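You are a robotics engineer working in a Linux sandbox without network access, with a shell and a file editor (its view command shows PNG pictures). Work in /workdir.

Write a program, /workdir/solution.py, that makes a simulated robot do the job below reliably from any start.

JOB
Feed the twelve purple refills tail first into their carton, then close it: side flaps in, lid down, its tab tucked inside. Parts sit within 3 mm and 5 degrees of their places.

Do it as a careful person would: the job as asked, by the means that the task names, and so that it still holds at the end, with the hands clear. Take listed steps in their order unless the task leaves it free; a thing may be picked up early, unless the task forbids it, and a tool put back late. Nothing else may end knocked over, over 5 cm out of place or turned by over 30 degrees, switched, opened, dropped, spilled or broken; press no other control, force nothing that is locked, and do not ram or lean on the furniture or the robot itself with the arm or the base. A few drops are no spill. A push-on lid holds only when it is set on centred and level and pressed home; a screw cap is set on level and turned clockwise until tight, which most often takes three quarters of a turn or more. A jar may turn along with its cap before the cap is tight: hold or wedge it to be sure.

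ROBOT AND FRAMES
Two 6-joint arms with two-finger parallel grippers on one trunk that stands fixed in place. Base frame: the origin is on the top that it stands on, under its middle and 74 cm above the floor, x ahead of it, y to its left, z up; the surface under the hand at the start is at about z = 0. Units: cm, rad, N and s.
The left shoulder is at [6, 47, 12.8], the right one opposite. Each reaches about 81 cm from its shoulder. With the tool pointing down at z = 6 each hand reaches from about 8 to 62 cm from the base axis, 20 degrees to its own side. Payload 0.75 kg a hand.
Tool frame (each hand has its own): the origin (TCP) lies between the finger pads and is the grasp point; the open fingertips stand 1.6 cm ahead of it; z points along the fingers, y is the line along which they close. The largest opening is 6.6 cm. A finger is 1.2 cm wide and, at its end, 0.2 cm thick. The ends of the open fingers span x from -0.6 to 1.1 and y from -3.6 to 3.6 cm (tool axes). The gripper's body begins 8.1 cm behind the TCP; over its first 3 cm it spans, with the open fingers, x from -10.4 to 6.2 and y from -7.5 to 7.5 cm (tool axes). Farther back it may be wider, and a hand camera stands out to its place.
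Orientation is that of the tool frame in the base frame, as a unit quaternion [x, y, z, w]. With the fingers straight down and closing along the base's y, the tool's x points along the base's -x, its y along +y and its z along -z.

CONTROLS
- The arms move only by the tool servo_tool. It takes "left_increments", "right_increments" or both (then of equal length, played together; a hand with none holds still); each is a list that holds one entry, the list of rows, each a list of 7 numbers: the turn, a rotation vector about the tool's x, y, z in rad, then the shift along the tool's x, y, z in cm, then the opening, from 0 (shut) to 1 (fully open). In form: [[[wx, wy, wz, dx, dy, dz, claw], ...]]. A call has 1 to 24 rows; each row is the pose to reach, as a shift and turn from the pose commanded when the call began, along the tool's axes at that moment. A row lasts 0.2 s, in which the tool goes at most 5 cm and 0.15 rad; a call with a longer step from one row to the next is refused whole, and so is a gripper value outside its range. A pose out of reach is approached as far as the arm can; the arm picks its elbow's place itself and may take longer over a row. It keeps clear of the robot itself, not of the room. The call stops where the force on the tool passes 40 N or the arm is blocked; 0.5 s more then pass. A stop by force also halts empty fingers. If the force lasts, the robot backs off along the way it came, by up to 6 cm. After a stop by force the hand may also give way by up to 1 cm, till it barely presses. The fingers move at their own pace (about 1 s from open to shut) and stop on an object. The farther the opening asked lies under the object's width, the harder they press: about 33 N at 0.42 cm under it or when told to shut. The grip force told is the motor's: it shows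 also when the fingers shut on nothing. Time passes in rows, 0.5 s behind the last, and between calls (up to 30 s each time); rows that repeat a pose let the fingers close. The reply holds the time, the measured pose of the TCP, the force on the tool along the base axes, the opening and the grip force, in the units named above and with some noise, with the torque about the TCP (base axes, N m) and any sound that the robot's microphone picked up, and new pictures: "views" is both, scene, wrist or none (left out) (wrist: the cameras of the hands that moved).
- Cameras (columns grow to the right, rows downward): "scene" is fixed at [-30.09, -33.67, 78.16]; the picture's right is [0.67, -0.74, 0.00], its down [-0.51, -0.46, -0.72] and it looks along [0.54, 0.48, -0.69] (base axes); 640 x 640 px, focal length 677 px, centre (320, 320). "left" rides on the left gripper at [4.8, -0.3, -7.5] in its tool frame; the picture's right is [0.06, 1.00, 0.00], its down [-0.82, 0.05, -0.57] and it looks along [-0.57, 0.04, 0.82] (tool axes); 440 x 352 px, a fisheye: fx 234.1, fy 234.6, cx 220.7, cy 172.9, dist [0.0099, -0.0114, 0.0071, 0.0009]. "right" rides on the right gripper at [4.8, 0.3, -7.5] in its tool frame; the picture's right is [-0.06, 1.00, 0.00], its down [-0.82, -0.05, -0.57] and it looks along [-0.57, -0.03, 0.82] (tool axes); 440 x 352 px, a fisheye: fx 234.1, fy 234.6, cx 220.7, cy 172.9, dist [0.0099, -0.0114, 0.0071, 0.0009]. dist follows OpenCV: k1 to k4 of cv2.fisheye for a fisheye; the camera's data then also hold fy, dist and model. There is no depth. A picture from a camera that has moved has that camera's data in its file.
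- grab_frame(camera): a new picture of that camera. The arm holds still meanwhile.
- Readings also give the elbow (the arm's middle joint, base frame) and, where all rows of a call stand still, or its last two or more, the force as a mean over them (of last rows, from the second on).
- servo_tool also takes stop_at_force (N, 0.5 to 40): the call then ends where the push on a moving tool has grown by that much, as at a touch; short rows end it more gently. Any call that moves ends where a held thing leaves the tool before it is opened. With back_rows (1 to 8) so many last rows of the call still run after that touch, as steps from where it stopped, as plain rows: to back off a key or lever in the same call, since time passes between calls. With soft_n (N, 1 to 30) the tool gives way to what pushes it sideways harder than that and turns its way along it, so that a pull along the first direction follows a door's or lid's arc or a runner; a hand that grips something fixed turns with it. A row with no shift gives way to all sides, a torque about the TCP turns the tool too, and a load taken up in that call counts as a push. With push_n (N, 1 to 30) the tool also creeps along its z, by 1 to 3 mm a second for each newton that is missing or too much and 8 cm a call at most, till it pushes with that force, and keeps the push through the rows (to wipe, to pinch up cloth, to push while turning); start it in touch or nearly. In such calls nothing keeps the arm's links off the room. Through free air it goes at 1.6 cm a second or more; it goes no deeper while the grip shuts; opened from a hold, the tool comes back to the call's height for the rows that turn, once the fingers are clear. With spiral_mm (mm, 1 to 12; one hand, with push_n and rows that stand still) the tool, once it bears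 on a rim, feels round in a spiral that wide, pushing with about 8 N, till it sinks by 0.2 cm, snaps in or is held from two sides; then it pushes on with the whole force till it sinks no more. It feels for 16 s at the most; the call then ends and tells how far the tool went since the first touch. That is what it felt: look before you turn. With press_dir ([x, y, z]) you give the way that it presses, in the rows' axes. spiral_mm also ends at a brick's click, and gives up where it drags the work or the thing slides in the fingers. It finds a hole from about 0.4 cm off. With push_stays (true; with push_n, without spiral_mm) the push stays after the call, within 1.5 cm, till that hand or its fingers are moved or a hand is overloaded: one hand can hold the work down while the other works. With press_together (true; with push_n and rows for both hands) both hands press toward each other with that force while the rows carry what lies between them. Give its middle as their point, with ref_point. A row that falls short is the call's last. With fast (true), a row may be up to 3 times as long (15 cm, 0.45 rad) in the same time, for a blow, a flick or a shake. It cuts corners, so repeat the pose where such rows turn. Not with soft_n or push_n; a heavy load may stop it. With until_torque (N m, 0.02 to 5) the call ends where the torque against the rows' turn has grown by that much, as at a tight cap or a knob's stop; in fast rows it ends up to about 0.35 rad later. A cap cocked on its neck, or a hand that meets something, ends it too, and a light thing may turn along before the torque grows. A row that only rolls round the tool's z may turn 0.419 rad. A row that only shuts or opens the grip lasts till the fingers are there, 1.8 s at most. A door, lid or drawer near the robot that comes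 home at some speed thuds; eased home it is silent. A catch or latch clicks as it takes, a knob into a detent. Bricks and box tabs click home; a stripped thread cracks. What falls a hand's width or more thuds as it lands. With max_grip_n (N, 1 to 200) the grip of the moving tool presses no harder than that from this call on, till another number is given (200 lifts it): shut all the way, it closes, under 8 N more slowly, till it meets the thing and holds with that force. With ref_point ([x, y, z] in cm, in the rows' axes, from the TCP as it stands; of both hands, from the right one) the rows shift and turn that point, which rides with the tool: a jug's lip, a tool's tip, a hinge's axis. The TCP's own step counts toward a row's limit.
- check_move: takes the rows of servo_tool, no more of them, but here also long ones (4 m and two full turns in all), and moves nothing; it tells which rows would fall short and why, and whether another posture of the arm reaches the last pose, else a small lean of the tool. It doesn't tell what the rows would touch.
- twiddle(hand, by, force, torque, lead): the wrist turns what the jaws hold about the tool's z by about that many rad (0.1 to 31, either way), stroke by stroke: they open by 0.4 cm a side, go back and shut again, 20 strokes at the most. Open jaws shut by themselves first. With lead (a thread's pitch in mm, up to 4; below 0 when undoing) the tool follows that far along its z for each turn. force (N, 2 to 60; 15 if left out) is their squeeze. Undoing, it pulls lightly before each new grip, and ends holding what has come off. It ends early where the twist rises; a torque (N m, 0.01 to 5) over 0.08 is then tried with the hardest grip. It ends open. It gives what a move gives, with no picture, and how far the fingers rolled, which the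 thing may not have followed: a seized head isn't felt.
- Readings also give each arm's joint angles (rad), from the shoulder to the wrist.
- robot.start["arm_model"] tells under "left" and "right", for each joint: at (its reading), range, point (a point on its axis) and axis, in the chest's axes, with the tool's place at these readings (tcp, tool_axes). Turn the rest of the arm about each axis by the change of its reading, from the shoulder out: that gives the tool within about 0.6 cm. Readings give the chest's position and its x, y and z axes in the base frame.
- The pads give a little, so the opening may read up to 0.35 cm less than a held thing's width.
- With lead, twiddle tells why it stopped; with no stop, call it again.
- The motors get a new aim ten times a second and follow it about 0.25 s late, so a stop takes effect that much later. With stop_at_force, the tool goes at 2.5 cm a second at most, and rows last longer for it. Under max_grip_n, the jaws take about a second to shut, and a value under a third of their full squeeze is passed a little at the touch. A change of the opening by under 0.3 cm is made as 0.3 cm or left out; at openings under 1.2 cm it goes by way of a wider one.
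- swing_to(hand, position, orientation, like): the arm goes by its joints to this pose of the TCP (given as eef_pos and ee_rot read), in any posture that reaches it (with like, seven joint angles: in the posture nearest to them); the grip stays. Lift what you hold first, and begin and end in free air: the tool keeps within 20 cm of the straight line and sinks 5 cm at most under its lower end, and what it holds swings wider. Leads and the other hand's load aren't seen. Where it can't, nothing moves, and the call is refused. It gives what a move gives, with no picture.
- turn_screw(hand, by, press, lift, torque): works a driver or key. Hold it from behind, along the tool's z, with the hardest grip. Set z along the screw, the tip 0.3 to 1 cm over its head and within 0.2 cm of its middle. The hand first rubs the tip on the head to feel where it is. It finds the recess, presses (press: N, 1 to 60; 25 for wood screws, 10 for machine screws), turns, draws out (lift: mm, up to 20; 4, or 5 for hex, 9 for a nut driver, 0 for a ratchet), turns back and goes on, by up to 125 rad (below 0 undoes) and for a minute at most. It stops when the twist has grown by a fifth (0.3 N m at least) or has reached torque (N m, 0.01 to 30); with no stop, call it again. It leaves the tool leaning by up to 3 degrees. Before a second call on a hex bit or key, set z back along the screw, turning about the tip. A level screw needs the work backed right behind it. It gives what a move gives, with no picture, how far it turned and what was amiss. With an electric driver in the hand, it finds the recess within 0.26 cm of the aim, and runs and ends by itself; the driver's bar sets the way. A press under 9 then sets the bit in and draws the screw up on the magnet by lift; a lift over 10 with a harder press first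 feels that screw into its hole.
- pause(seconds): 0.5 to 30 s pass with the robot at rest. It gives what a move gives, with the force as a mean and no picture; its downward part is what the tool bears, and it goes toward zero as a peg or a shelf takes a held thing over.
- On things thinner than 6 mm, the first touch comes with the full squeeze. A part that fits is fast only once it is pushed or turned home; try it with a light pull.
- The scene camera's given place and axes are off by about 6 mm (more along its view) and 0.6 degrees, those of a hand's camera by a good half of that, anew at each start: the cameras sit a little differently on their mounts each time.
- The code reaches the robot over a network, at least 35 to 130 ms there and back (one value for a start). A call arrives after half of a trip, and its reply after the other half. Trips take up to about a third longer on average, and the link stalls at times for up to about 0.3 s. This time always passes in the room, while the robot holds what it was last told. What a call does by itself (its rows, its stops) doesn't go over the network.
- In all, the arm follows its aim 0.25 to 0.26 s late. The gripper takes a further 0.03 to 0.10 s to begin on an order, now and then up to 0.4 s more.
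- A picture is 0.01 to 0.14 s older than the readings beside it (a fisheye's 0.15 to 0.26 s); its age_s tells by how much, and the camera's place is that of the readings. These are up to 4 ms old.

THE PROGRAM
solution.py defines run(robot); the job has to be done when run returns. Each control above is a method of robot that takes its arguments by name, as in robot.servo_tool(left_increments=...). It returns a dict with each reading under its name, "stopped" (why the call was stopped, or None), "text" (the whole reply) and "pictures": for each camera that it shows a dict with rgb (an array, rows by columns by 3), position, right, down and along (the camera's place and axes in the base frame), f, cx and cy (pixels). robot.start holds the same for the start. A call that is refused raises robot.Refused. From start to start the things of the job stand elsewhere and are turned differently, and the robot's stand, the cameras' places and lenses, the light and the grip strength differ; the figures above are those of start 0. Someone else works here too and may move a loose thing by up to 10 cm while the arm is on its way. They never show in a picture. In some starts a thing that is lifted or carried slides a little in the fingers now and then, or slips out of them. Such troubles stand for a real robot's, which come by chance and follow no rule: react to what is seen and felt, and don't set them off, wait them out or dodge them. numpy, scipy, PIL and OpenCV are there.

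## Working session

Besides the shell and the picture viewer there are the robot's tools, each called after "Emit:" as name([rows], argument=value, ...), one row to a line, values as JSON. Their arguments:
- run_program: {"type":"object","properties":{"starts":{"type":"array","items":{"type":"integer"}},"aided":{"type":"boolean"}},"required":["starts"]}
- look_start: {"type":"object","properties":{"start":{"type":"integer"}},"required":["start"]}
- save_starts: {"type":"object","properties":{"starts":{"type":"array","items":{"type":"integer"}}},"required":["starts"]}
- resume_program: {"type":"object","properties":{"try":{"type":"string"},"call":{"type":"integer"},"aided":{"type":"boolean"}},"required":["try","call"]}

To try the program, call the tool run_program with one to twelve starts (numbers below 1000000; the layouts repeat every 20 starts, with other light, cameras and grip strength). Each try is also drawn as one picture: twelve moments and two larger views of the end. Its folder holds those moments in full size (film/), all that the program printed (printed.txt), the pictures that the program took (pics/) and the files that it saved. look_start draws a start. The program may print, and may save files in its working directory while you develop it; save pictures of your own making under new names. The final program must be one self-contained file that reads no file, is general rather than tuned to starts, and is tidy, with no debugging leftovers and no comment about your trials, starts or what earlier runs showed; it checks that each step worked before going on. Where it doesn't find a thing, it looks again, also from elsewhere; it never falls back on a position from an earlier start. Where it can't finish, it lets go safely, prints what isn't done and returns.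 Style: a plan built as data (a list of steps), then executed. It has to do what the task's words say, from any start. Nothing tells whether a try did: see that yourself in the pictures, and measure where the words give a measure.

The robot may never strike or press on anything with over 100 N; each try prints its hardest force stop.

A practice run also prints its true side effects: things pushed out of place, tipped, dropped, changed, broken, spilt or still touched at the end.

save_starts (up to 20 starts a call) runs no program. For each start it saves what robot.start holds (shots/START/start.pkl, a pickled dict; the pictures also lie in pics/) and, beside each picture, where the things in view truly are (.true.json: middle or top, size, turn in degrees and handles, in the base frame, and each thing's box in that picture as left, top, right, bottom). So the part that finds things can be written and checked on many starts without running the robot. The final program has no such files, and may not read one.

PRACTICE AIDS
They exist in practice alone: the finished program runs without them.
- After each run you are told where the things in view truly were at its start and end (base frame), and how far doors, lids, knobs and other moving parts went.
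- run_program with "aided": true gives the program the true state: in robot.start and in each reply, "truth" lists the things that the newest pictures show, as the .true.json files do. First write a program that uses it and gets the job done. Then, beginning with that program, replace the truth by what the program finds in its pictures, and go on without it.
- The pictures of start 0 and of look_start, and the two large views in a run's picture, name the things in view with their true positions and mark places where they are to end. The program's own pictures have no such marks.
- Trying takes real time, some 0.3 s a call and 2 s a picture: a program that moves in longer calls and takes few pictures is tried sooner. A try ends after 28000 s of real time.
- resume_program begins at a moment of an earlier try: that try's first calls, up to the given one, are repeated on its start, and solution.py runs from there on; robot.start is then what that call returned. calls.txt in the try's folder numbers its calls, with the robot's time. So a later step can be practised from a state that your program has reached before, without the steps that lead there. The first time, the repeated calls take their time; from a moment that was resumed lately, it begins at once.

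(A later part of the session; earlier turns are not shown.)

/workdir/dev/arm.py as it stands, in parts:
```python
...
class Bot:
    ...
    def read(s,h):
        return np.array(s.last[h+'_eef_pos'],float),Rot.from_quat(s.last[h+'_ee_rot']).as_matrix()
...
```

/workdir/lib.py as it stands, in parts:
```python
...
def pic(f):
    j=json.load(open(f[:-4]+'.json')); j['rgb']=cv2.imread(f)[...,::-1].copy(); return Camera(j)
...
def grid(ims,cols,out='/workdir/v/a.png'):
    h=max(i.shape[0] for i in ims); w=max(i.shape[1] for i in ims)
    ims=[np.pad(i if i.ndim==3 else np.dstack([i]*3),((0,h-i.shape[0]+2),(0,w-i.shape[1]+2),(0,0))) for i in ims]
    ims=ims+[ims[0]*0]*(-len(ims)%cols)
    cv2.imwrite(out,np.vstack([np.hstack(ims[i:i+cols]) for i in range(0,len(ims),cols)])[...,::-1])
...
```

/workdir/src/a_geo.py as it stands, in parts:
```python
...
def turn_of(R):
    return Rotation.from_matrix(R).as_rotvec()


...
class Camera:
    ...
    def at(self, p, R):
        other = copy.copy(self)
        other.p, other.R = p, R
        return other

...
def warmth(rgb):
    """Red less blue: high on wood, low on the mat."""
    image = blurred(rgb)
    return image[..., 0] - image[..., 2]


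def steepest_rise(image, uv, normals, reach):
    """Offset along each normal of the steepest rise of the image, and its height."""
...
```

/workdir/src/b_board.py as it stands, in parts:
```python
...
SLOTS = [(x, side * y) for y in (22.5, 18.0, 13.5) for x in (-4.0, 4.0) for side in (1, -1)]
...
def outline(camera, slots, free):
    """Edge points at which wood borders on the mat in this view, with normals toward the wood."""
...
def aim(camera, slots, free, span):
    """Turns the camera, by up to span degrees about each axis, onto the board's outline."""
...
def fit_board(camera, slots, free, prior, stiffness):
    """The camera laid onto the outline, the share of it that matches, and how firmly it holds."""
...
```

Emit:
run_program(starts=[100,123,245,367,510,633,757,896], aided=true)

```text
start 100: the program ran to its end; ended at 727 s after 601 calls; force stops 1, the hardest at 40 N; side effects: none; picture: runs/041_start100/film.png
truly, at the start (base frame, cm): purple ink refill middle [14.8, 14.0, 10.3], turned 180.0 degrees; purple ink refill middle [22.8, 14.0, 10.3], turned 180.0 degrees; purple ink refill middle [14.8, 18.5, 10.3], turned 180.0 degrees; purple ink refill middle [22.8, 18.5, 10.3], turned 180.0 degrees; purple ink refill middle [14.8, 23.0, 10.3], turned 180.0 degrees; purple ink refill middle [22.8, 23.0, 10.3], turned 180.0 degrees; purple ink refill middle [14.8, -13.0, 10.3], turned 180.0 degrees; purple ink refill middle [22.8, -13.0, 10.3], turned 180.0 degrees; purple ink refill middle [14.8, -17.5, 10.3], turned 180.0 degrees; purple ink refill middle [22.8, -17.5, 10.3], turned 180.0 degrees; purple ink refill middle [14.8, -22.0, 10.3], turned 180.0 degrees; purple ink refill middle [22.8, -22.0, 10.3],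 turned 180.0 degrees; purple ink carton tuck tab middle [23.4, 0.5, 24.1], turned to 12.0 degrees (shut 100.0, open 0.0); purple ink carton left flap middle [19.0, 3.6, 21.1], turned to 112.0 degrees (shut 0.0, open 140.0); purple ink carton lid middle [22.0, 0.5, 21.7], turned to 122.0 degrees (shut 0.0, open 150.0); purple ink carton right flap middle [19.0, -2.7, 21.0], turned to 118.0 degrees (shut 0.0, open 140.0)
truly, at the end (base frame, cm): purple ink carton right flap middle [18.9, -1.1, 20.2], turned to 1.4 degrees (shut 0.0, open 140.0); purple ink carton lid middle [18.8, 0.6, 20.3], turned to 0.0 degrees (shut 0.0, open 150.0); purple ink carton tuck tab middle [16.6, 0.6, 19.7], turned to 83.0 degrees (shut 100.0, open 0.0); purple ink refill carton middle [18.7, 0.6, 10.7], turned -90.0 degrees; refill packing board middle [18.8, 0.5, 3.5], turned -90.0 degrees; refill carton leaflet middle [47.6, -5.3, 13.3], turned -104.0 degrees; practice cloth middle [31.0, -53.8, 1.5], its own corners [[22.3, -47.1, 2.0], [20.2, -60.6, 0.2], [38.8, -59.4, 1.2], [40.8, -49.1, 0.1]], 31% lying open
truly, parts that move: purple ink carton tuck tab turns from 100 (shut) to 0 (open) degrees: 12 at the start, -0 to 100.1 on the way, 83 at the end; purple ink carton left flap turns from 0 (shut) to 140 (open) degrees: 112 at the start, 1.4 to 112.1 on the way, 4.8 at the end; purple ink carton lid turns from 0 (shut) to 150 (open) degrees: 122 at the start, -0 to 122.1 on the way, 0 at the end; purple ink carton right flap turns from 0 (shut) to 140 (open) degrees: 118 at the start, 1.4 to 118.1 on the way, 1.4 at the end
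(1.8 -1.2|88) (1.1 -1.2|88) (0.6 -1.0|88) (-0.3 -1.3|87) (-1.0 -1.2|87) (-1.6 -1.2|87) (1.6 1.3|88) (1.0 1.2|88) (0.4 1.1|88) (-0.2 1.3|88) (-0.8 1.2|87) (-1.4 1.3|87)
tuck in the tab: the tab does not fold
[544] STOP tuck in the tab stopped in row 4 (left hand): the force on the tool passed its limit a
tuck in the tab: the lid springs open, so its tab is not inside
Done: twelve refills are in the carton, and it is closed.
lid 0 rig 1.4 tuc 83 [2.  0.1]

start 123: the program ran to its end; ended at 733 s after 619 calls; force stops 1, the hardest at 40 N; side effects: none; picture: runs/041_start123/film.png
truly, at the start (base frame, cm): purple ink refill middle [14.8, 14.0, 10.3], turned 180.0 degrees; purple ink refill middle [22.8, 14.0, 10.3], turned 180.0 degrees; purple ink refill middle [14.8, 18.5, 10.3], turned 180.0 degrees; purple ink refill middle [22.8, 18.5, 10.3], turned 180.0 degrees; purple ink refill middle [14.8, 23.0, 10.3], turned 180.0 degrees; purple ink refill middle [22.8, 23.0, 10.3], turned 180.0 degrees; purple ink refill middle [14.8, -13.0, 10.3], turned 180.0 degrees; purple ink refill middle [22.8, -13.0, 10.3], turned 180.0 degrees; purple ink refill middle [14.8, -17.5, 10.3], turned 180.0 degrees; purple ink refill middle [22.8, -17.5, 10.3], turned 180.0 degrees; purple ink refill middle [14.8, -22.0, 10.3], turned 180.0 degrees; purple ink refill middle [22.8, -22.0, 10.3], turned 180.0 degrees; purple ink carton tuck tab middle [23.4, 0.5, 24.1], turned to 12.0 degrees (shut 100.0, open 0.0); purple ink carton right flap middle [19.0, -2.7, 21.0], turned to 118.0 degrees (shut 0.0, open 140.0); purple ink carton lid middle [22.0, 0.5, 21.7], turned to 122.0 degrees (shut 0.0, open 150.0); purple ink carton left flap middle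 [19.0, 3.6, 21.1], turned to 112.0 degrees (shut 0.0, open 140.0)
truly, at the end (base frame, cm): purple ink carton right flap middle [18.9, -1.1, 20.2], turned to 1.4 degrees (shut 0.0, open 140.0); purple ink carton lid middle [18.8, 0.6, 20.3], turned to 0.0 degrees (shut 0.0, open 150.0); purple ink carton tuck tab middle [16.6, 0.6, 19.7], turned to 83.8 degrees (shut 100.0, open 0.0); purple ink refill carton middle [18.7, 0.6, 10.7], turned -90.0 degrees; refill packing board middle [18.8, 0.5, 3.5], turned -90.0 degrees; refill carton leaflet middle [45.6, -6.7, 13.3], turned -87.0 degrees; practice cloth middle [31.0, -53.8, 1.5], its own corners [[22.3, -47.1, 2.0], [20.2, -60.6, 0.2], [38.8, -59.4, 1.2], [40.8, -49.1, 0.1]], 31% lying open
truly, parts that move: purple ink carton tuck tab turns from 100 (shut) to 0 (open) degrees: 12 at the start, 12 to 100.1 on the way, 83.8 at the end; purple ink carton right flap turns from 0 (shut) to 140 (open) degrees: 118 at the start, 1.3 to 118.1 on the way, 1.4 at the end; purple ink carton lid turns from 0 (shut) to 150 (open) degrees: 122 at the start, -0 to 124.4 on the way, 0 at the end; purple ink carton left flap turns from 0 (shut) to 140 (open) degrees: 112 at the start, 1.4 to 112.1 on the way, 5 at the end
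(1.8 -1.2|89) (1.0 -1.2|88) (0.4 -1.2|88) (-0.3 -1.2|87) (-0.9 -1.2|87) (-1.5 -1.1|87) (1.6 1.3|88) (1.1 1.3|88) (0.4 1.3|87) (-0.2 1.2|87) (-0.8 1.3|87) (-1.4 1.1|87)
[515] STOP tuck in the tab stopped in row 4 (left hand): the force on the tool passed its limit a
tuck in the tab: the lid springs open, so its tab is not inside
tuck in the tab: the lid springs open, so its tab is not inside
Done: twelve refills are in the carton, and it is closed.
lid 0 rig 1.4 tuc 83.8 [2.  0.1]

start 245: the program ran to its end; ended at 732 s after 622 calls; force stops 1, the hardest at 40 N; side effects: none; picture: runs/041_start245/film.png
truly, at the start (base frame, cm): purple ink refill middle [14.8, 14.0, 10.3], turned -180.0 degrees; purple ink refill middle [22.8, 14.0, 10.3], turned -180.0 degrees; purple ink refill middle [14.8, 18.5, 10.3], turned -180.0 degrees; purple ink refill middle [22.8, 18.5, 10.3], turned -180.0 degrees; purple ink refill middle [14.8, 23.0, 10.3], turned -180.0 degrees; purple ink refill middle [22.8, 23.0, 10.3], turned -180.0 degrees; purple ink refill middle [14.8, -13.0, 10.3], turned -180.0 degrees; purple ink refill middle [22.8, -13.0, 10.3], turned -180.0 degrees; purple ink refill middle [14.8, -17.5, 10.3], turned -180.0 degrees; purple ink refill middle [22.8, -17.5, 10.3], turned -180.0 degrees; purple ink refill middle [14.8, -22.0, 10.3], turned -180.0 degrees; purple ink refill middle [22.8, -22.0, 10.3], turned -180.0 degrees; purple ink carton tuck tab middle [23.4, 0.5, 24.1], turned to 12.0 degrees (shut 100.0, open 0.0); purple ink carton lid middle [22.0, 0.5, 21.7], turned to 122.0 degrees (shut 0.0, open 150.0); purple ink carton left flap middle [18.9, 3.6, 21.1], turned to 112.0 degrees (shut 0.0, open 140.0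); purple ink carton right flap middle [19.0, -2.7, 21.0], turned to 118.0 degrees (shut 0.0, open 140.0)
truly, at the end (base frame, cm): purple ink carton right flap middle [18.8, -0.7, 20.2], turned to 1.4 degrees (shut 0.0, open 140.0); purple ink carton lid middle [18.7, 1.0, 20.3], turned to 0.0 degrees (shut 0.0, open 150.0); purple ink carton tuck tab middle [16.5, 1.0, 19.7], turned to 83.0 degrees (shut 100.0, open 0.0); purple ink refill carton middle [18.6, 1.0, 10.7], turned -90.0 degrees; refill packing board middle [18.6, 0.9, 3.5], turned -90.0 degrees; refill carton leaflet middle [41.4, -0.7, 13.3], turned -94.0 degrees; practice cloth middle [31.0, -53.8, 1.5], its own corners [[22.3, -47.1, 2.0], [20.3, -60.6, 0.2], [38.8, -59.4, 1.2], [40.8, -49.1, 0.1]], 31% lying open
truly, parts that move: purple ink carton tuck tab turns from 100 (shut) to 0 (open) degrees: 12 at the start, 4.2 to 100.1 on the way, 83 at the end; purple ink carton lid turns from 0 (shut) to 150 (open) degrees: 122 at the start, -0 to 122.6 on the way, 0 at the end; purple ink carton left flap turns from 0 (shut) to 140 (open) degrees: 112 at the start, 1.4 to 112.1 on the way, 2.6 at the end; purple ink carton right flap turns from 0 (shut) to 140 (open) degrees: 118 at the start, 1.4 to 118.1 on the way, 1.4 at the end
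(1.8 -1.3|88) (1.0 -1.3|87) (0.5 -1.3|87) (-0.2 -1.2|87) (-0.8 -1.3|87) (-1.5 -1.3|86) (1.6 1.2|88) (1.1 1.2|88) (0.4 1.1|87) (-0.3 1.2|87) (-0.9 1.2|86) (-1.5 1.2|86)
[508] STOP tuck in the tab stopped in row 4 (left hand): the force on the tool passed its limit a
tuck in the tab: the lid springs open, so its tab is not inside
tuck in the tab: the board has moved
tuck in the tab: the lid springs open, so its tab is not inside
Done: twelve refills are in the carton, and it is closed.
lid 0 tuc 83 [1.9 0.5]

start 367: the program ran to its end; ended at 806 s after 657 calls; force stops 1, the hardest at 40 N; side effects: dozen tipped; picture: runs/041_start367/film.png
truly, at the start (base frame, cm): purple ink refill middle [14.8, 9.0, 10.3], turned 180.0 degrees; purple ink refill middle [22.8, 9.0, 10.3], turned 180.0 degrees; purple ink refill middle [14.8, 13.5, 10.3], turned 180.0 degrees; purple ink refill middle [22.8, 13.5, 10.3], turned 180.0 degrees; purple ink refill middle [14.8, 18.0, 10.3], turned 180.0 degrees; purple ink refill middle [22.8, 18.0, 10.3], turned 180.0 degrees; purple ink refill middle [14.8, -18.0, 10.3], turned 180.0 degrees; purple ink refill middle [22.8, -18.0, 10.3], turned 180.0 degrees; purple ink refill middle [14.8, -22.5, 10.3], turned 180.0 degrees; purple ink refill middle [22.8, -22.5, 10.3], turned 180.0 degrees; purple ink refill middle [14.8, -27.0, 10.3], turned 180.0 degrees; purple ink refill middle [22.8, -27.0, 10.3], turned 180.0 degrees; purple ink carton tuck tab middle [23.4, -4.5, 24.1], turned to 12.0 degrees (shut 100.0, open 0.0); purple ink carton right flap middle [19.0, -7.7, 21.0], turned to 118.0 degrees (shut 0.0, open 140.0); purple ink carton lid middle [22.0, -4.5, 21.7], turned to 122.0 degrees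 (shut 0.0, open 150.0); purple ink carton left flap middle [19.0, -1.4, 21.1], turned to 112.0 degrees (shut 0.0, open 140.0)
truly, at the end (base frame, cm): purple ink carton left flap middle [14.8, -12.9, 11.3], turned to 16.4 degrees (shut 0.0, open 140.0); purple ink refill carton middle [18.1, -3.7, 9.6], turned -59.0 degrees; purple ink carton lid middle [15.1, -14.5, 9.6], turned to 54.7 degrees (shut 0.0, open 150.0); purple ink carton tuck tab middle [12.7, -15.4, 9.6], turned to 56.1 degrees (shut 100.0, open 0.0); refill packing board middle [18.3, -4.6, 3.5], turned -90.0 degrees; refill carton leaflet middle [46.9, -1.4, 13.3], turned -94.0 degrees
truly, parts that move: purple ink carton tuck tab turns from 100 (shut) to 0 (open) degrees: 12 at the start, 12 to 100.1 on the way, 56.1 at the end; purple ink carton right flap turns from 0 (shut) to 140 (open) degrees: 118 at the start, 1.3 to 118.1 on the way, 16.4 at the end; purple ink carton lid turns from 0 (shut) to 150 (open) degrees: 122 at the start, -0 to 124 on the way, 54.7 at the end; purple ink carton left flap turns from 0 (shut) to 140 (open) degrees: 112 at the start, 1.9 to 112.1 on the way, 16.4 at the end
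(1.8 -1.2|88) (1.1 -1.3|87) (0.4 -1.3|87) (-0.2 -1.3|87) (-0.7 -1.0|87) (-1.5 -1.2|86) (1.6 1.3|88) (1.1 1.2|88) (0.4 1.3|87) (-0.1 1.3|87) (-0.8 1.2|86) (-1.4 1.2|87)
tuck in the tab: the lid springs open, so its tab is not inside
tuck in the tab: the tab does not fold
[538] STOP tuck in the tab stopped in row 4 (left hand): the force on the tool passed its limit a
tuck in the tab: the left hand's camera does not find the board
tuck in the tab: the board has moved
tuck in the tab: the lid springs open, so its tab is not inside
tuck in the tab: the lid springs open, so its tab is not inside
Not done: tuck in the tab; clear the hands
lef 16.4 lid 54.7 tuc 56.1 [-2.1 -8.8]

start 510: the program ran to its end; ended at 735 s after 611 calls; force stops 0; side effects: none; picture: runs/041_start510/film.png
truly, at the start (base frame, cm): purple ink refill middle [14.8, 14.0, 10.3], turned -180.0 degrees; purple ink refill middle [22.8, 14.0, 10.3], turned -180.0 degrees; purple ink refill middle [14.8, 18.5, 10.3], turned -180.0 degrees; purple ink refill middle [22.8, 18.5, 10.3], turned -180.0 degrees; purple ink refill middle [14.8, 23.0, 10.3], turned -180.0 degrees; purple ink refill middle [22.8, 23.0, 10.3], turned -180.0 degrees; purple ink refill middle [14.8, -13.0, 10.3], turned -180.0 degrees; purple ink refill middle [22.8, -13.0, 10.3], turned -180.0 degrees; purple ink refill middle [14.8, -17.5, 10.3], turned -180.0 degrees; purple ink refill middle [22.8, -17.5, 10.3], turned -180.0 degrees; purple ink refill middle [14.8, -22.0, 10.3], turned -180.0 degrees; purple ink refill middle [22.8, -22.0, 10.3], turned -180.0 degrees; purple ink carton tuck tab middle [23.4, 0.5, 24.1], turned to 12.0 degrees (shut 100.0, open 0.0); purple ink carton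 right flap middle [19.0, -2.7, 21.0], turned to 118.0 degrees (shut 0.0, open 140.0); purple ink carton lid middle [22.0, 0.5, 21.7], turned to 122.0 degrees (shut 0.0, open 150.0); purple ink carton left flap middle [18.9, 3.6, 21.1], turned to 112.0 degrees (shut 0.0, open 140.0)
truly, at the end (base frame, cm): purple ink carton right flap middle [19.0, -1.1, 20.2], turned to 1.4 degrees (shut 0.0, open 140.0); purple ink carton lid middle [18.9, 0.6, 20.3], turned to 0.0 degrees (shut 0.0, open 150.0); purple ink carton tuck tab middle [16.7, 0.6, 19.7], turned to 83.0 degrees (shut 100.0, open 0.0); purple ink refill carton middle [18.8, 0.6, 10.7], turned -90.0 degrees; refill packing board middle [18.8, 0.5, 3.5], turned -90.0 degrees; refill carton leaflet middle [44.9, -7.2, 13.3], turned -77.0 degrees; practice cloth middle [31.0, -53.8, 1.5], its own corners [[22.3, -47.1, 2.0], [20.3, -60.6, 0.2], [38.8, -59.4, 1.2], [40.8, -49.1, 0.1]], 31% lying open
truly, parts that move: purple ink carton tuck tab turns from 100 (shut) to 0 (open) degrees: 12 at the start, -0 to 100 on the way, 83 at the end; purple ink carton right flap turns from 0 (shut) to 140 (open) degrees: 118 at the start, 1.3 to 118.1 on the way, 1.4 at the end; purple ink carton lid turns from 0 (shut) to 150 (open) degrees: 122 at the start, -0 to 124.9 on the way, 0 at the end; purple ink carton left flap turns from 0 (shut) to 140 (open) degrees: 112 at the start, 1.3 to 112.1 on the way, 1.4 at the end
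bring the hands over the racks: the right hand's camera does not find the board
(1.8 -1.3|88) (0.9 -1.2|87) (0.5 -1.3|87) (-0.2 -1.2|86) (-0.8 -1.3|87) (-1.7 -1.3|88) (1.6 1.2|88) (1.1 1.2|88) (0.3 1.2|87) (-0.3 1.2|87) (-1.0 1.2|86) (-1.5 1.2|86)
tuck in the tab: the lid springs open, so its tab is not inside
tuck in the tab: the lid springs open, so its tab is not inside
Done: twelve refills are in the carton, and it is closed.
lid 0 rig 1.4 tuc 83 [2.1 0.1]

start 633: the program ran to its end; ended at 221 s after 183 calls; force stops 0; side effects: none; picture: runs/041_start633/film.png
truly, at the start (base frame, cm): purple ink refill middle [14.8, 9.0, 10.3], turned -180.0 degrees; purple ink refill middle [22.8, 9.0, 10.3], turned -180.0 degrees; purple ink refill middle [14.8, 13.5, 10.3], turned -180.0 degrees; purple ink refill middle [22.8, 13.5, 10.3], turned -180.0 degrees; purple ink refill middle [14.8, 18.0, 10.3], turned -180.0 degrees; purple ink refill middle [22.8, 18.0, 10.3], turned -180.0 degrees; purple ink refill middle [14.8, -18.0, 10.3], turned -180.0 degrees; purple ink refill middle [22.8, -18.0, 10.3], turned -180.0 degrees; purple ink refill middle [14.8, -22.5, 10.3], turned -180.0 degrees; purple ink refill middle [22.8, -22.5, 10.3], turned -180.0 degrees; purple ink refill middle [14.8, -27.0, 10.3], turned -180.0 degrees; purple ink refill middle [22.8, -27.0, 10.3], turned -180.0 degrees; purple ink carton right flap middle [19.0, -7.7, 21.0], turned to 118.0 degrees (shut 0.0, open 140.0); purple ink carton tuck tab middle [23.4, -4.5, 24.1], turned to 12.0 degrees (shut 100.0, open 0.0); purple ink carton lid middle [22.1, -4.5, 21.7], turned to 122.0 degrees (shut 0.0, open 150.0); purple ink carton left flap middle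 [19.0, -1.4, 21.1], turned to 112.0 degrees (shut 0.0, open 140.0)
truly, at the end (base frame, cm): purple ink refill middle [14.8, 9.0, 10.3], turned -178.0 degrees; purple ink refill middle [22.8, 9.0, 10.3], turned -178.0 degrees; purple ink refill middle [14.8, 13.5, 10.3], turned -178.0 degrees; purple ink refill middle [22.8, 13.5, 10.3], turned -178.0 degrees; purple ink refill middle [20.6, -5.7, 10.5], turned 176.0 degrees; purple ink refill middle [22.6, 18.0, 10.3], turned 0.0 degrees; purple ink refill middle [14.8, -18.0, 10.3], turned -178.0 degrees; purple ink refill middle [22.8, -18.0, 10.3], turned -178.0 degrees; purple ink refill middle [14.8, -22.5, 10.3], turned -178.0 degrees; purple ink refill middle [22.8, -22.5, 10.3], turned -178.0 degrees; purple ink carton left flap middle [19.0, -1.3, 21.1], turned to 112.0 degrees (shut 0.0, open 140.0); purple ink carton tuck tab middle [23.4, -4.4, 24.2], turned to 12.0 degrees (shut 100.0, open 0.0); purple ink carton right flap middle [19.0, -7.6, 21.0], turned to 118.0 degrees (shut 0.0, open 140.0); purple ink carton lid middle [22.0, -4.4, 21.7], turned to 121.2 degrees (shut 0.0, open 150.0); purple ink refill carton middle [18.8, -4.4, 10.7], turned -90.0 degrees; refill carton leaflet middle [41.5, 5.3, 13.3], turned -88.0 degrees
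truly, parts that move: purple ink carton right flap turns from 0 (shut) to 140 (open) degrees: 118 at the start, 118 to 118 on the way, 118 at the end; purple ink carton tuck tab turns from 100 (shut) to 0 (open) degrees: 12 at the start, 12 to 12 on the way, 12 at the end; purple ink carton lid turns from 0 (shut) to 150 (open) degrees: 122 at the start, 121.2 to 122 on the way, 121.2 at the end; purple ink carton left flap turns from 0 (shut) to 140 (open) degrees: 112 at the start, 112 to 112 on the way, 112 at the end
feed refill 4: the fingers hold no refill
feed refill 4: the fingers hold no refill
feed refill 4: the fingers hold no refill
feed refill 4: the fingers hold no refill
feed refill 4: the fingers hold no refill
Not done: feed refill 4; feed refill 5; feed refill 6; feed refill 7; feed refill 8; feed refill 9; feed refill 10; feed refill 11; feed refill 12; fold in the right flap; fold in the left flap; bring the lid down; tuck in the tab; clear the hands
lef 112 lid 121.2 rig 118 tuc 12 [2.1 0.1]

start 757: the program ran to its end; ended at 663 s after 532 calls; force stops 0; side effects: none; picture: runs/041_start757/film.png
truly, at the start (base frame, cm): purple ink refill middle [14.8, 14.0, 10.3], turned 180.0 degrees; purple ink refill middle [22.8, 14.0, 10.3], turned 180.0 degrees; purple ink refill middle [14.8, 18.5, 10.3], turned 180.0 degrees; purple ink refill middle [22.8, 18.5, 10.3], turned 180.0 degrees; purple ink refill middle [14.8, 23.0, 10.3], turned 180.0 degrees; purple ink refill middle [22.8, 23.0, 10.3], turned 180.0 degrees; purple ink refill middle [14.8, -13.0, 10.3], turned 180.0 degrees; purple ink refill middle [22.8, -13.0, 10.3], turned 180.0 degrees; purple ink refill middle [14.8, -17.5, 10.3], turned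 180.0 degrees; purple ink refill middle [22.8, -17.5, 10.3], turned 180.0 degrees; purple ink refill middle [14.8, -22.0, 10.3], turned 180.0 degrees; purple ink refill middle [22.8, -22.0, 10.3], turned 180.0 degrees; purple ink carton tuck tab middle [23.4, 0.5, 24.1], turned to 12.0 degrees (shut 100.0, open 0.0); purple ink carton right flap middle [19.0, -2.7, 21.0], turned to 118.0 degrees (shut 0.0, open 140.0); purple ink carton lid middle [22.0, 0.5, 21.7], turned to 122.0 degrees (shut 0.0, open 150.0); purple ink carton left flap middle [19.0, 3.6, 21.1], turned to 112.0 degrees (shut 0.0, open 140.0)
truly, at the end (base frame, cm): purple ink carton right flap middle [18.9, -1.1, 20.2], turned to 1.4 degrees (shut 0.0, open 140.0); purple ink carton left flap middle [18.9, 2.2, 20.2], turned to 1.4 degrees (shut 0.0, open 140.0); purple ink carton lid middle [18.8, 0.5, 20.3], turned to 0.0 degrees (shut 0.0, open 150.0); purple ink carton tuck tab middle [16.7, 0.5, 19.7], turned to 91.4 degrees (shut 100.0, open 0.0); purple ink refill carton middle [18.7, 0.5, 10.7], turned -90.0 degrees; refill packing board middle [18.8, 0.5, 3.5], turned -90.0 degrees; refill carton leaflet middle [42.3, 0.0, 13.3], turned -90.0 degrees; practice cloth middle [31.0, -53.8, 1.5], its own corners [[22.3, -47.1, 2.0], [20.2, -60.6, 0.2], [38.8, -59.4, 1.2], [40.8, -49.1, 0.1]], 31% lying open
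truly, parts that move: purple ink carton tuck tab turns from 100 (shut) to 0 (open) degrees: 12 at the start, 8.7 to 100.1 on the way, 91.4 at the end; purple ink carton right flap turns from 0 (shut) to 140 (open) degrees: 118 at the start, 1.3 to 118.1 on the way, 1.4 at the end; purple ink carton lid turns from 0 (shut) to 150 (open) degrees: 122 at the start, -0 to 125.6 on the way, 0 at the end; purple ink carton left flap turns from 0 (shut) to 140 (open) degrees: 112 at the start, 1.4 to 112.1 on the way, 1.4 at the end
feed refill 12: the refill's tail has caught at the mouth
(1.2 -1.2|87) (0.6 -1.2|87) (-0.1 -1.2|86) (-0.6 -1.2|86) (-1.2 -1.1|86) (-1.6 -1.1|86) (1.8 1.1|88) (1.3 1.3|88) (0.6 1.3|87) (0.0 1.1|87) (-0.7 1.2|86) (-1.3 1.3|86)
Done: twelve refills are in the carton, and it is closed.
lid 0 rig 1.4 tuc 91.4 [2. 0.]

start 896: the program ran to its end; ended at 802 s after 667 calls; force stops 0; side effects: none; picture: runs/041_start896/film.png
truly, at the start (base frame, cm): purple ink refill middle [14.8, 19.0, 10.3], turned 180.0 degrees; purple ink refill middle [22.8, 19.0, 10.3], turned 180.0 degrees; purple ink refill middle [14.8, 23.5, 10.3], turned 180.0 degrees; purple ink refill middle [22.8, 23.5, 10.3], turned 180.0 degrees; purple ink refill middle [14.8, 28.0, 10.3], turned 180.0 degrees; purple ink refill middle [22.8, 28.0, 10.3], turned 180.0 degrees; purple ink refill middle [14.8, -8.0, 10.3], turned 180.0 degrees; purple ink refill middle [22.8, -8.0, 10.3], turned 180.0 degrees; purple ink refill middle [14.8, -12.5, 10.3], turned 180.0 degrees; purple ink refill middle [22.8, -12.5, 10.3], turned 180.0 degrees; purple ink refill middle [14.8, -17.0, 10.3], turned 180.0 degrees; purple ink refill middle [22.8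, -17.0, 10.3], turned 180.0 degrees; purple ink carton tuck tab middle [23.4, 5.5, 24.1], turned to 12.0 degrees (shut 100.0, open 0.0); purple ink carton left flap middle [19.0, 8.6, 21.1], turned to 112.0 degrees (shut 0.0, open 140.0); purple ink carton lid middle [22.0, 5.5, 21.7], turned to 122.0 degrees (shut 0.0, open 150.0); purple ink carton right flap middle [19.0, 2.3, 21.0], turned to 118.0 degrees (shut 0.0, open 140.0)
truly, at the end (base frame, cm): purple ink carton left flap middle [16.5, 10.9, 20.4], turned to 10.3 degrees (shut 0.0, open 140.0); purple ink carton tuck tab middle [14.7, 9.3, 22.9], turned to 55.3 degrees (shut 100.0, open 0.0); purple ink carton lid middle [16.9, 9.2, 21.6], turned to 41.8 degrees (shut 0.0, open 150.0); purple ink carton right flap middle [16.3, 7.5, 20.4], turned to 10.3 degrees (shut 0.0, open 140.0); purple ink refill carton middle [16.2, 9.2, 10.7], turned -93.0 degrees; refill packing board middle [16.2, 9.2, 3.5], turned -92.0 degrees; refill carton leaflet middle [44.9, 9.9, 13.3], turned -89.0 degrees
truly, parts that move: purple ink carton tuck tab turns from 100 (shut) to 0 (open) degrees: 12 at the start, -0 to 100 on the way, 55.3 at the end; purple ink carton left flap turns from 0 (shut) to 140 (open) degrees: 112 at the start, 1.4 to 112.1 on the way, 10.3 at the end; purple ink carton lid turns from 0 (shut) to 150 (open) degrees: 122 at the start, -0 to 123.1 on the way, 41.8 at the end; purple ink carton right flap turns from 0 (shut) to 140 (open) degrees: 118 at the start, 1.4 to 118.1 on the way, 10.3 at the end
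(1.8 -1.3|88) (1.0 -1.0|88) (0.5 -1.3|88) (-0.3 -1.3|87) (-0.9 -1.3|87) (-1.7 -1.3|87) (1.6 1.2|88) (1.1 1.2|88) (0.4 1.1|87) (-0.3 1.2|87) (-1.0 0.9|87) (-1.5 1.2|87)
tuck in the tab: the tab does not fold
tuck in the tab: the left hand's camera does not find the board
tuck in the tab: the board has moved
tuck in the tab: the lid springs open, so its tab is not inside
tuck in the tab: the left hand's camera does not find the board
tuck in the tab: the board has moved
Not done: tuck in the tab; clear the hands
lef 10.3 lid 41.8 rig 10.3 tuc 55.3 [-0.5  3.6]
```

```bash
cd /workdir; grep -n "glide(" solution.py | sed -n '2,20p' | cut -c1-90; for s in 100 123 367 896; do echo == $s; sed -n '9,$p' runs/041_start$s/close.txt | sed 's/ lef [-0-9.]*//; s/ rig [-0-9.]*//; s/False False//; s/ ln / /; s/  */ /g' | grep -v ' 83[0-9] \| 84[0-9] ' | head -17; done
```

```text
840:    arm.glide(flat(arm, 0.1, 1.2, 2.3), pressing=True)
844:    arm.glide(flat(arm, -1.2, 1.2, depth), pressing=True)
845:    arm.glide(flat(arm, -1.2, 1.2, 3), pressing=True)
853:        left.glide(flat(left, x, 1.4, 0.55, opening, twist), opening)
859:    right.glide(flat(right, -0.7, 1.2, 1.4), pressing=True)
872:    arm.glide(flat(arm, -0.8, 1.2, height), pressing=True)
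889:    arm.glide(astride(arm, -2.25, 0.7, PINCH, roll), PINCH, pressing=True, max_grip_n=
896:    arm.glide(astride(arm, -2.1, 0.65, PINCH, 11), PINCH, pressing=True, max_grip_n=1.
908:    right.glide(flat(right, -1.0, 1.2, 0.3), pressing=True)
909:    left.glide(astride(left, -2.5, 1.5, 5.4, 12), 5.4, pressing=True)
1033:def glide(self,*a,**k):
1034:    ok=_glide(self,*a,**k)
== 100
477 r 872 T[-0.58 -1.33 1.74] lid 23.7 tuc 12.2 [2.1 0. ] 
493 l 889 F[-2.96 0.03 0.64] B[ 2.52 -0.86] w5.69 lid 27 tuc 7 [2.1 0. ] 
516 r 872 T[-0.75 -1.34 1.99] lid 26.3 tuc 30.6 [2. 0.] 
533 l 889 F[-2.98 0.07 0.49] B[ 2.45 -0.9 ] w5.61 lid 29.5 tuc 34.8 [2.1 0. ] 
539 l 896 F[-1.98 0.14 0.02] B[ 2.29 -0.84] w4.35 lid 33.9 tuc 100.1 [2. 0.1] STOP
541 r 908 T[-0.41 -1.09 2.66] lid 32.4 tuc 100.1 [2.3 0.3] 
543 l 909 F[-2.16 0.5 -0.21] B[ 3.08 -1.29] w5.35 lid 31.7 tuc 100.1 [1.9 0.4] 
552 TOP 44.7 lid 51.3 tuc 59.6 [2.1 0. ]
569 r 872 T[-0.82 -1.01 1.83] lid 21.8 tuc 59.3 [2.1 0. ] 
584 l 889 F[-2.38 0.07 0.68] B[ 1.97 -0.26] w4.45 lid 24.4 tuc 100 [1.6 0. ] 
586 l 896 F[-2.14 0.11 0.55] B[ 2.2 -0.33] w4.43 lid 22.6 tuc 100 [1.9 0.1] 
588 r 908 T[-0.84 -0.97 0.9 ] lid 7.8 tuc 90.5 [1.9 0.1] 
590 l 909 F[-2.7 -0.07 1.61] B[2.57 0.44] w5.40 lid 1.4 tuc 84.1 [2. 0.1] 
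599 TOP 1.0 lid 0 tuc 83 [2. 0.1]
== 123
486 r 872 T[-0.8 -1.21 2.05] lid 26.9 tuc 13 [2. 0.] 
502 l 889 F[-3.17 0.24 0.41] B[ 2.35 -1.02] w5.70 lid 27.8 tuc 24 [2.1 0.1] 
510 l 896 F[-1.95 0.38 0.2 ] B[ 2.29 -0.85] w4.37 lid 38.1 tuc 100.1 [2.1 0.2] STOP
512 r 908 T[-1.09 -0.88 2.73] lid 36.4 tuc 100.1 [2.3 0.3] 
514 l 909 F[-2.04 0.57 -0.08] B[ 3.22 -1.19] w5.37 lid 33.7 tuc 99.3 [2.2 0.4] 
523 TOP 47.4 lid 48.8 tuc 62.9 [ 2.1 -0.1]
539 r 872 T[-0.64 -1.12 1.99] lid 26.2 tuc 59.6 [ 2.1 -0.1] 
557 l 889 F[-2.34 0.13 0.51] B[ 2.04 -0.6 ] w4.51 lid 36.3 tuc 100 [1.8 0. ] 
559 l 896 F[-2.19 -0.01 0.39] B[ 2.2 -0.47] w4.48 lid 33.3 tuc 100 [ 1.9 -0.1] 
561 r 908 T[-0.38 -1.12 2.43] lid 34.5 tuc 100 [ 1.9 -0.1] STOP
563 l 909 F[-2.58 -0.08 0.89] B[ 2.66 -0.29] w5.37 lid 34.3 tuc 74.9 [2. 0.] 
572 TOP 44.6 lid 44.8 tuc 47.4 [2. 0.]
587 r 872 T[-0.52 -0.96 1.96] lid 27.1 tuc 48.1 [2. 0.] 
602 l 889 F[-2.28 0.11 0.49] B[ 2.09 -0.53] w4.48 lid 21.2 tuc 100 [1.8 0. ] 
604 l 896 F[-1.96 0.07 0.36] B[ 2.4 -0.48] w4.44 lid 19.1 tuc 100 [2.1 0. ] STOP
606 r 908 T[-0.8 -1.05 0.88] lid 8 tuc 91.2 [2.1 0. ] 
608 l 909 F[-2.47 0.02 1.29] B[2.7 0.14] w5.29 lid -0 tuc 84.2 [2. 0.] 
== 367
428 r 872 T[-0.81 -1.05 1.97] lid 24.6 tuc 12.4 [2.1 0. ] 
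445 l 889 F[-3.26 0.04 0.53] B[ 2.31 -0.59] w5.68 lid 22.8 tuc 16.2 [2.1 0. ] 
449 l 896 F[-1.95 0.02 0.39] B[ 2.25 -0.43] w4.28 lid 43.3 tuc 97.2 [2. 0.] 
451 r 908 T[-0.67 -0.9 2.81] lid 38.3 tuc 100.1 [2.1 0.2] 
453 l 909 F[-2.78 0.1 1.22] B[2.56 0.06] w5.47 lid -0 tuc 21.3 [2. 0.1] 
462 TOP 38.6 lid 39.4 tuc 26.4 [2. 0.1]
476 r 872 T[-0.69 -1.27 2.45] lid 31.8 tuc 26.4 [2. 0.1] 
494 l 889 F[-2.95 0.1 0.42] B[ 2.09 -0.76] w5.17 lid 37 tuc 55 [1.8 0.1] 
517 r 872 T[-0.64 -1.12 2.32] lid 30.3 tuc 33.8 [2. 0.1] 
531 l 889 F[-2.31 0.21 0.15] B[ 2.08 -1.17] w4.59 lid 38.9 tuc 100 [1.7 0.1] 
533 l 896 F[-2.15 0.05 -0. ] B[ 2.25 -0.89] w4.49 lid 37.5 tuc 98.2 [1.9 0. ] STOP
535 r 908 T[-0.47 -0.88 2.55] lid 33.2 tuc 100 [2. 0.2] 
537 l 909 F[-2.37 0.34 -0.2 ] B[ 2.88 -1.33] w5.37 lid 32.7 tuc 98.8 [1.8 0.3] 
570 r 872 T[-0.66 -1.02 1.93] lid 54.7 tuc 56.1 [-2.1 -8.8] 
585 l 889 F[-2.3 0. 0.55] B[ 1.99 -0.38] w4.39 lid 54.7 tuc 56.1 [-2.1 -8.8] 
587 l 896 F[-1.91 -0.11 0.53] B[ 2.4 -0.31] w4.39 lid 54.7 tuc 56.1 [-2.1 -8.8] 
589 r 908 T[-1.09 -1. 0.28] lid 54.7 tuc 56.1 [-2.1 -8.8] 
== 896
484 r 872 T[-0.61 -1.04 1.98] lid 24.9 tuc 13.1 [ 2. -0.1] 
500 l 889 F[-3.07 0.26 0.3 ] B[ 2.41 -1.05] w5.65 lid 27.8 tuc 24 [ 2.1 -0.1] 
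523 r 872 T[-0.83 -1.24 2.22] lid 28.2 tuc 23.4 [2. 0.] 
536 l 889 F[-3.1 0.17 0.38] B[ 2.41 -0.72] w5.62 lid 23.9 tuc 24.7 [2.2 0. ] 
540 l 896 F[-2.35 0.22 0.32] B[ 1.93 -0.55] w4.36 lid 41.2 tuc 100 [1.6 0.1] 
542 r 908 T[-0.29 -1.09 2.49] lid 33.8 tuc 100 [2. 0.2] 
544 l 909 F[-2.56 0.51 -0.16] B[ 2.68 -1.3 ] w5.36 lid 32.5 tuc 100 [1.6 0.3] 
577 r 872 T[ 0.62 -1.47 3. ] lid 62.1 tuc 22.5 [0. 1.8] 
590 l 889 F[-2.28 0.1 0.26] B[ 2.05 -0.78] w4.46 lid 40.1 tuc 100 [0.4 2. ] 
592 l 896 F[-2.11 0.11 0.33] B[ 2.24 -0.53] w4.43 lid 41.1 tuc 96.2 [0.5 1.9] 
594 r 908 T[-0.82 -1.15 2.71] lid 35.3 tuc 80 [0.7 2. ] 
596 l 909 F[-2.97 0.25 0.54] B[ 2.67 -0.63] w5.76 lid 16.8 tuc -0 [1. 2.] 
605 TOP 40.1 lid 41.8 tuc 23.8 [0.7 1.9]
622 r 872 T[-0.68 -1.2 1.66] lid 21.9 tuc 23.8 [0.7 1.9] 
637 l 889 F[-2.28 0.17 0.16] B[ 2.03 -0.67] w4.39 lid 38.7 tuc 100 [0.4 1.9] 
639 l 896 F[-2.2 0.12 0.17] B[ 2.11 -0.66] w4.39 lid 38.1 tuc 100 [0.5 1.9] 
641 r 908 T[-0.36 -1.13 2.58] lid 35.5 tuc 100 [0.7 2. ] 
```

```bash
cd /workdir; grep -n "refill 4" runs/041_start633/locate.txt | head -4 | cut -c1-140; head -8 runs/041_start510/locate.txt | cut -c1-150; cat > t32.py <<'E'
exec(open('/workdir/lib.py').read())
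ims=[]
fs=sorted(glob.glob('runs/041_start633/pics/*left.png'))
for f in (fs[-3],fs[-1]): ims.append(cv2.resize(cv2.imread(f)[60:300,100:340,::-1],None,fx=1.8,fy=1.8))
f=sorted(glob.glob('runs/041_start510/pics/*right.png'))
for g in f[1:2]: ims.append(cv2.imread(g)[...,::-1])
grid([(255*(i/255)**.6).astype(np.uint8) for i in ims],3)
E
python3 t32.py; ls runs/041_start633/pics | wc -l; sed -n 118,130p runs/041_start633/calls.txt | tr '\n' ';'
```

```text
24:[129] l feed refill 4  [ 3.85 22.84 22.27] jump [-0.09 -0.04 -0.11] [ 0.2  0.1 -0.1]
25:[133] l feed refill 4  [ 3.86 23.11 18.97] jump [-0.01 -0.03  0.  ] [ 0.1  0.1 -0.2]
26:[139] l feed refill 4  [ 4.1  23.43 22.81] jump [-0.   -0.    0.01] [ 0. -0.  0.]
27:[143] l feed refill 4  [ 4.   23.12 19.11] jump [-0.02 -0.02 -0.  ] [-0.  0. -0.]
[5] l bring the hands over the racks  [ 0.32 20.4  29.08] jump [ 0.3   0.46 -0.43] [ 2.1  0.1 -2.8]
[7] l bring the hands over the racks  [ 0.   20.2  30.01] jump [-0.04  0.02 -0.09] [-0.2  0.1  0.5]
[9] r bring the hands over the racks  [ -0.01 -20.03  29.77] jump [-0.02 -0.13  0.25] [ 1.8 -0.7 -0.4]
[10] r bring the hands over the racks LOST [ -0.01 -20.03  29.77] jump [0. 0. 0.] [0. 0. 0.]
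[11] r bring the hands over the racks LOST [ -0.01 -20.03  29.77] jump [0. 0. 0.] [0. 0. 0.]
[19] l bring the hands over the racks  [ 0.24 17.01 30.44] jump [0.09 0.07 0.01] [-0.  -0.2  0.3]
[21] l bring the hands over the racks  [-0.06 17.09 31.12] jump [ 0.    0.03 -0.06] [ 0.1  0.2 -0.1]
[23] r bring the hands over the racks  [  0.04 -16.91  30.43] jump [-0.14  0.03 -0.02] [ 0.4  0.6 -0.2]
96
118 147.7 s servo_tool;119 148.6 s servo_tool;120 149.6 s servo_tool;121 151.1 s servo_tool;122 152.5 s servo_tool;123 153.5 s servo_tool;124 153.5 s grab_frame;125 155.3 s servo_tool;126 157.3 s servo_tool;127 159.1 s servo_tool;128 159.1 s grab_frame;129 159.6 s grab_frame;130 160.6 s servo_tool;
```

View /workdir/v/a.png

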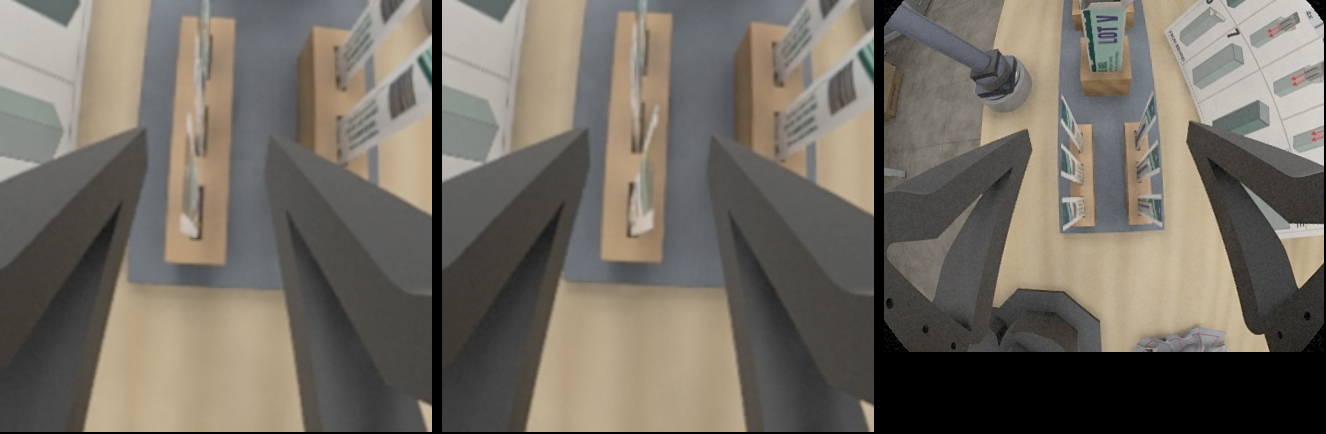

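```bash
cd /workdir; cat > t33.py <<'E'
exec(open('/workdir/lib.py').read())
f=sorted(glob.glob('runs/041_start510/pics/*right.png')); ims=[]
for g in f[:4]:
    c=pic(g); c=c.at(c.p-[18.8,.5,0],c.R); free=np.ones(c.rgb.shape[:2],np.float32)
    st=aim(c,SLOTS,free,8); k,m,_=fit_board(st,SLOTS,free,c,np.diag([1]*3+[300.]*3))
    pts,uv,n=outline(k,SLOTS,free); off,rise=steepest_rise(warmth(k.rgb),uv,n,2)
    print(g[-14:],round(m,2),(k.p-c.p),np.degrees(turn_of(k.R@c.R.T)),len(pts),np.percentile(rise,[10,50,90]),np.percentile(off,[10,50,90]))
    im=cv2.resize(c.rgb,None,fx=2,fy=2)
    for q,o in zip(uv,off): cv2.circle(im,tuple((q*2+.5).astype(int).tolist()),1,(0,255,0) if abs(o-.48)<.7 else (255,0,0),-1)
    ims.append(im[:520,240:660])
grid(ims[:3],3)
E
python3 t33.py; grep -h over runs/039_start*/log.txt | awk '{print $(NF-3)}' | tr '\n' ' '
```

```text
/000_right.png 0.98 [ 0.08 -0.02 -0.4 ] [2.13 0.43 0.62] 172 [22.94 30.43 35.83] [-0.03  0.44  0.6 ]
/010_right.png 0.98 [-0.33 -0.07 -0.3 ] [ 1.81 -0.97 -0.31] 279 [23.97 30.72 37.15] [0.16 0.42 1.  ]
/011_right.png 0.97 [-0.41 -0.14 -0.38] [ 2.31 -0.55 -0.61] 281 [24.71 32.62 37.87] [0.14 0.42 1.  ]
/012_right.png 0.95 [-0.32 -0.12 -0.35] [ 2.35 -0.31 -0.79] 281 [23.93 31.4  37.58] [0.16 0.4  1.  ]
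0.11 0.06 0.08 0.1 0.1 0.08 0.11 0.1 0.1 0.11 0.11 0.1 0.11 0.11 0.11 0.11 0.14 0.11 0.11 0.11 0.08 0.08 0.11 0.11 0.07 0.11 0.07 0.07 0.11 0.11 0.07 0.07 0.11 0.07 0.07 0.07 0.12 0.12 0.09 0.07 0.05 0.09 0.07 0.09 0.07 0.09 0.09 0.07 0.11 0.11 0.09 0.09 0.11 0.08 0.09 0.1 0.11 0.05 0.09 0.11 0.11 0.07 0.11 0.07 0.09 0.05 0.11 0.07 0.11 0.07 0.11 0.11 
```

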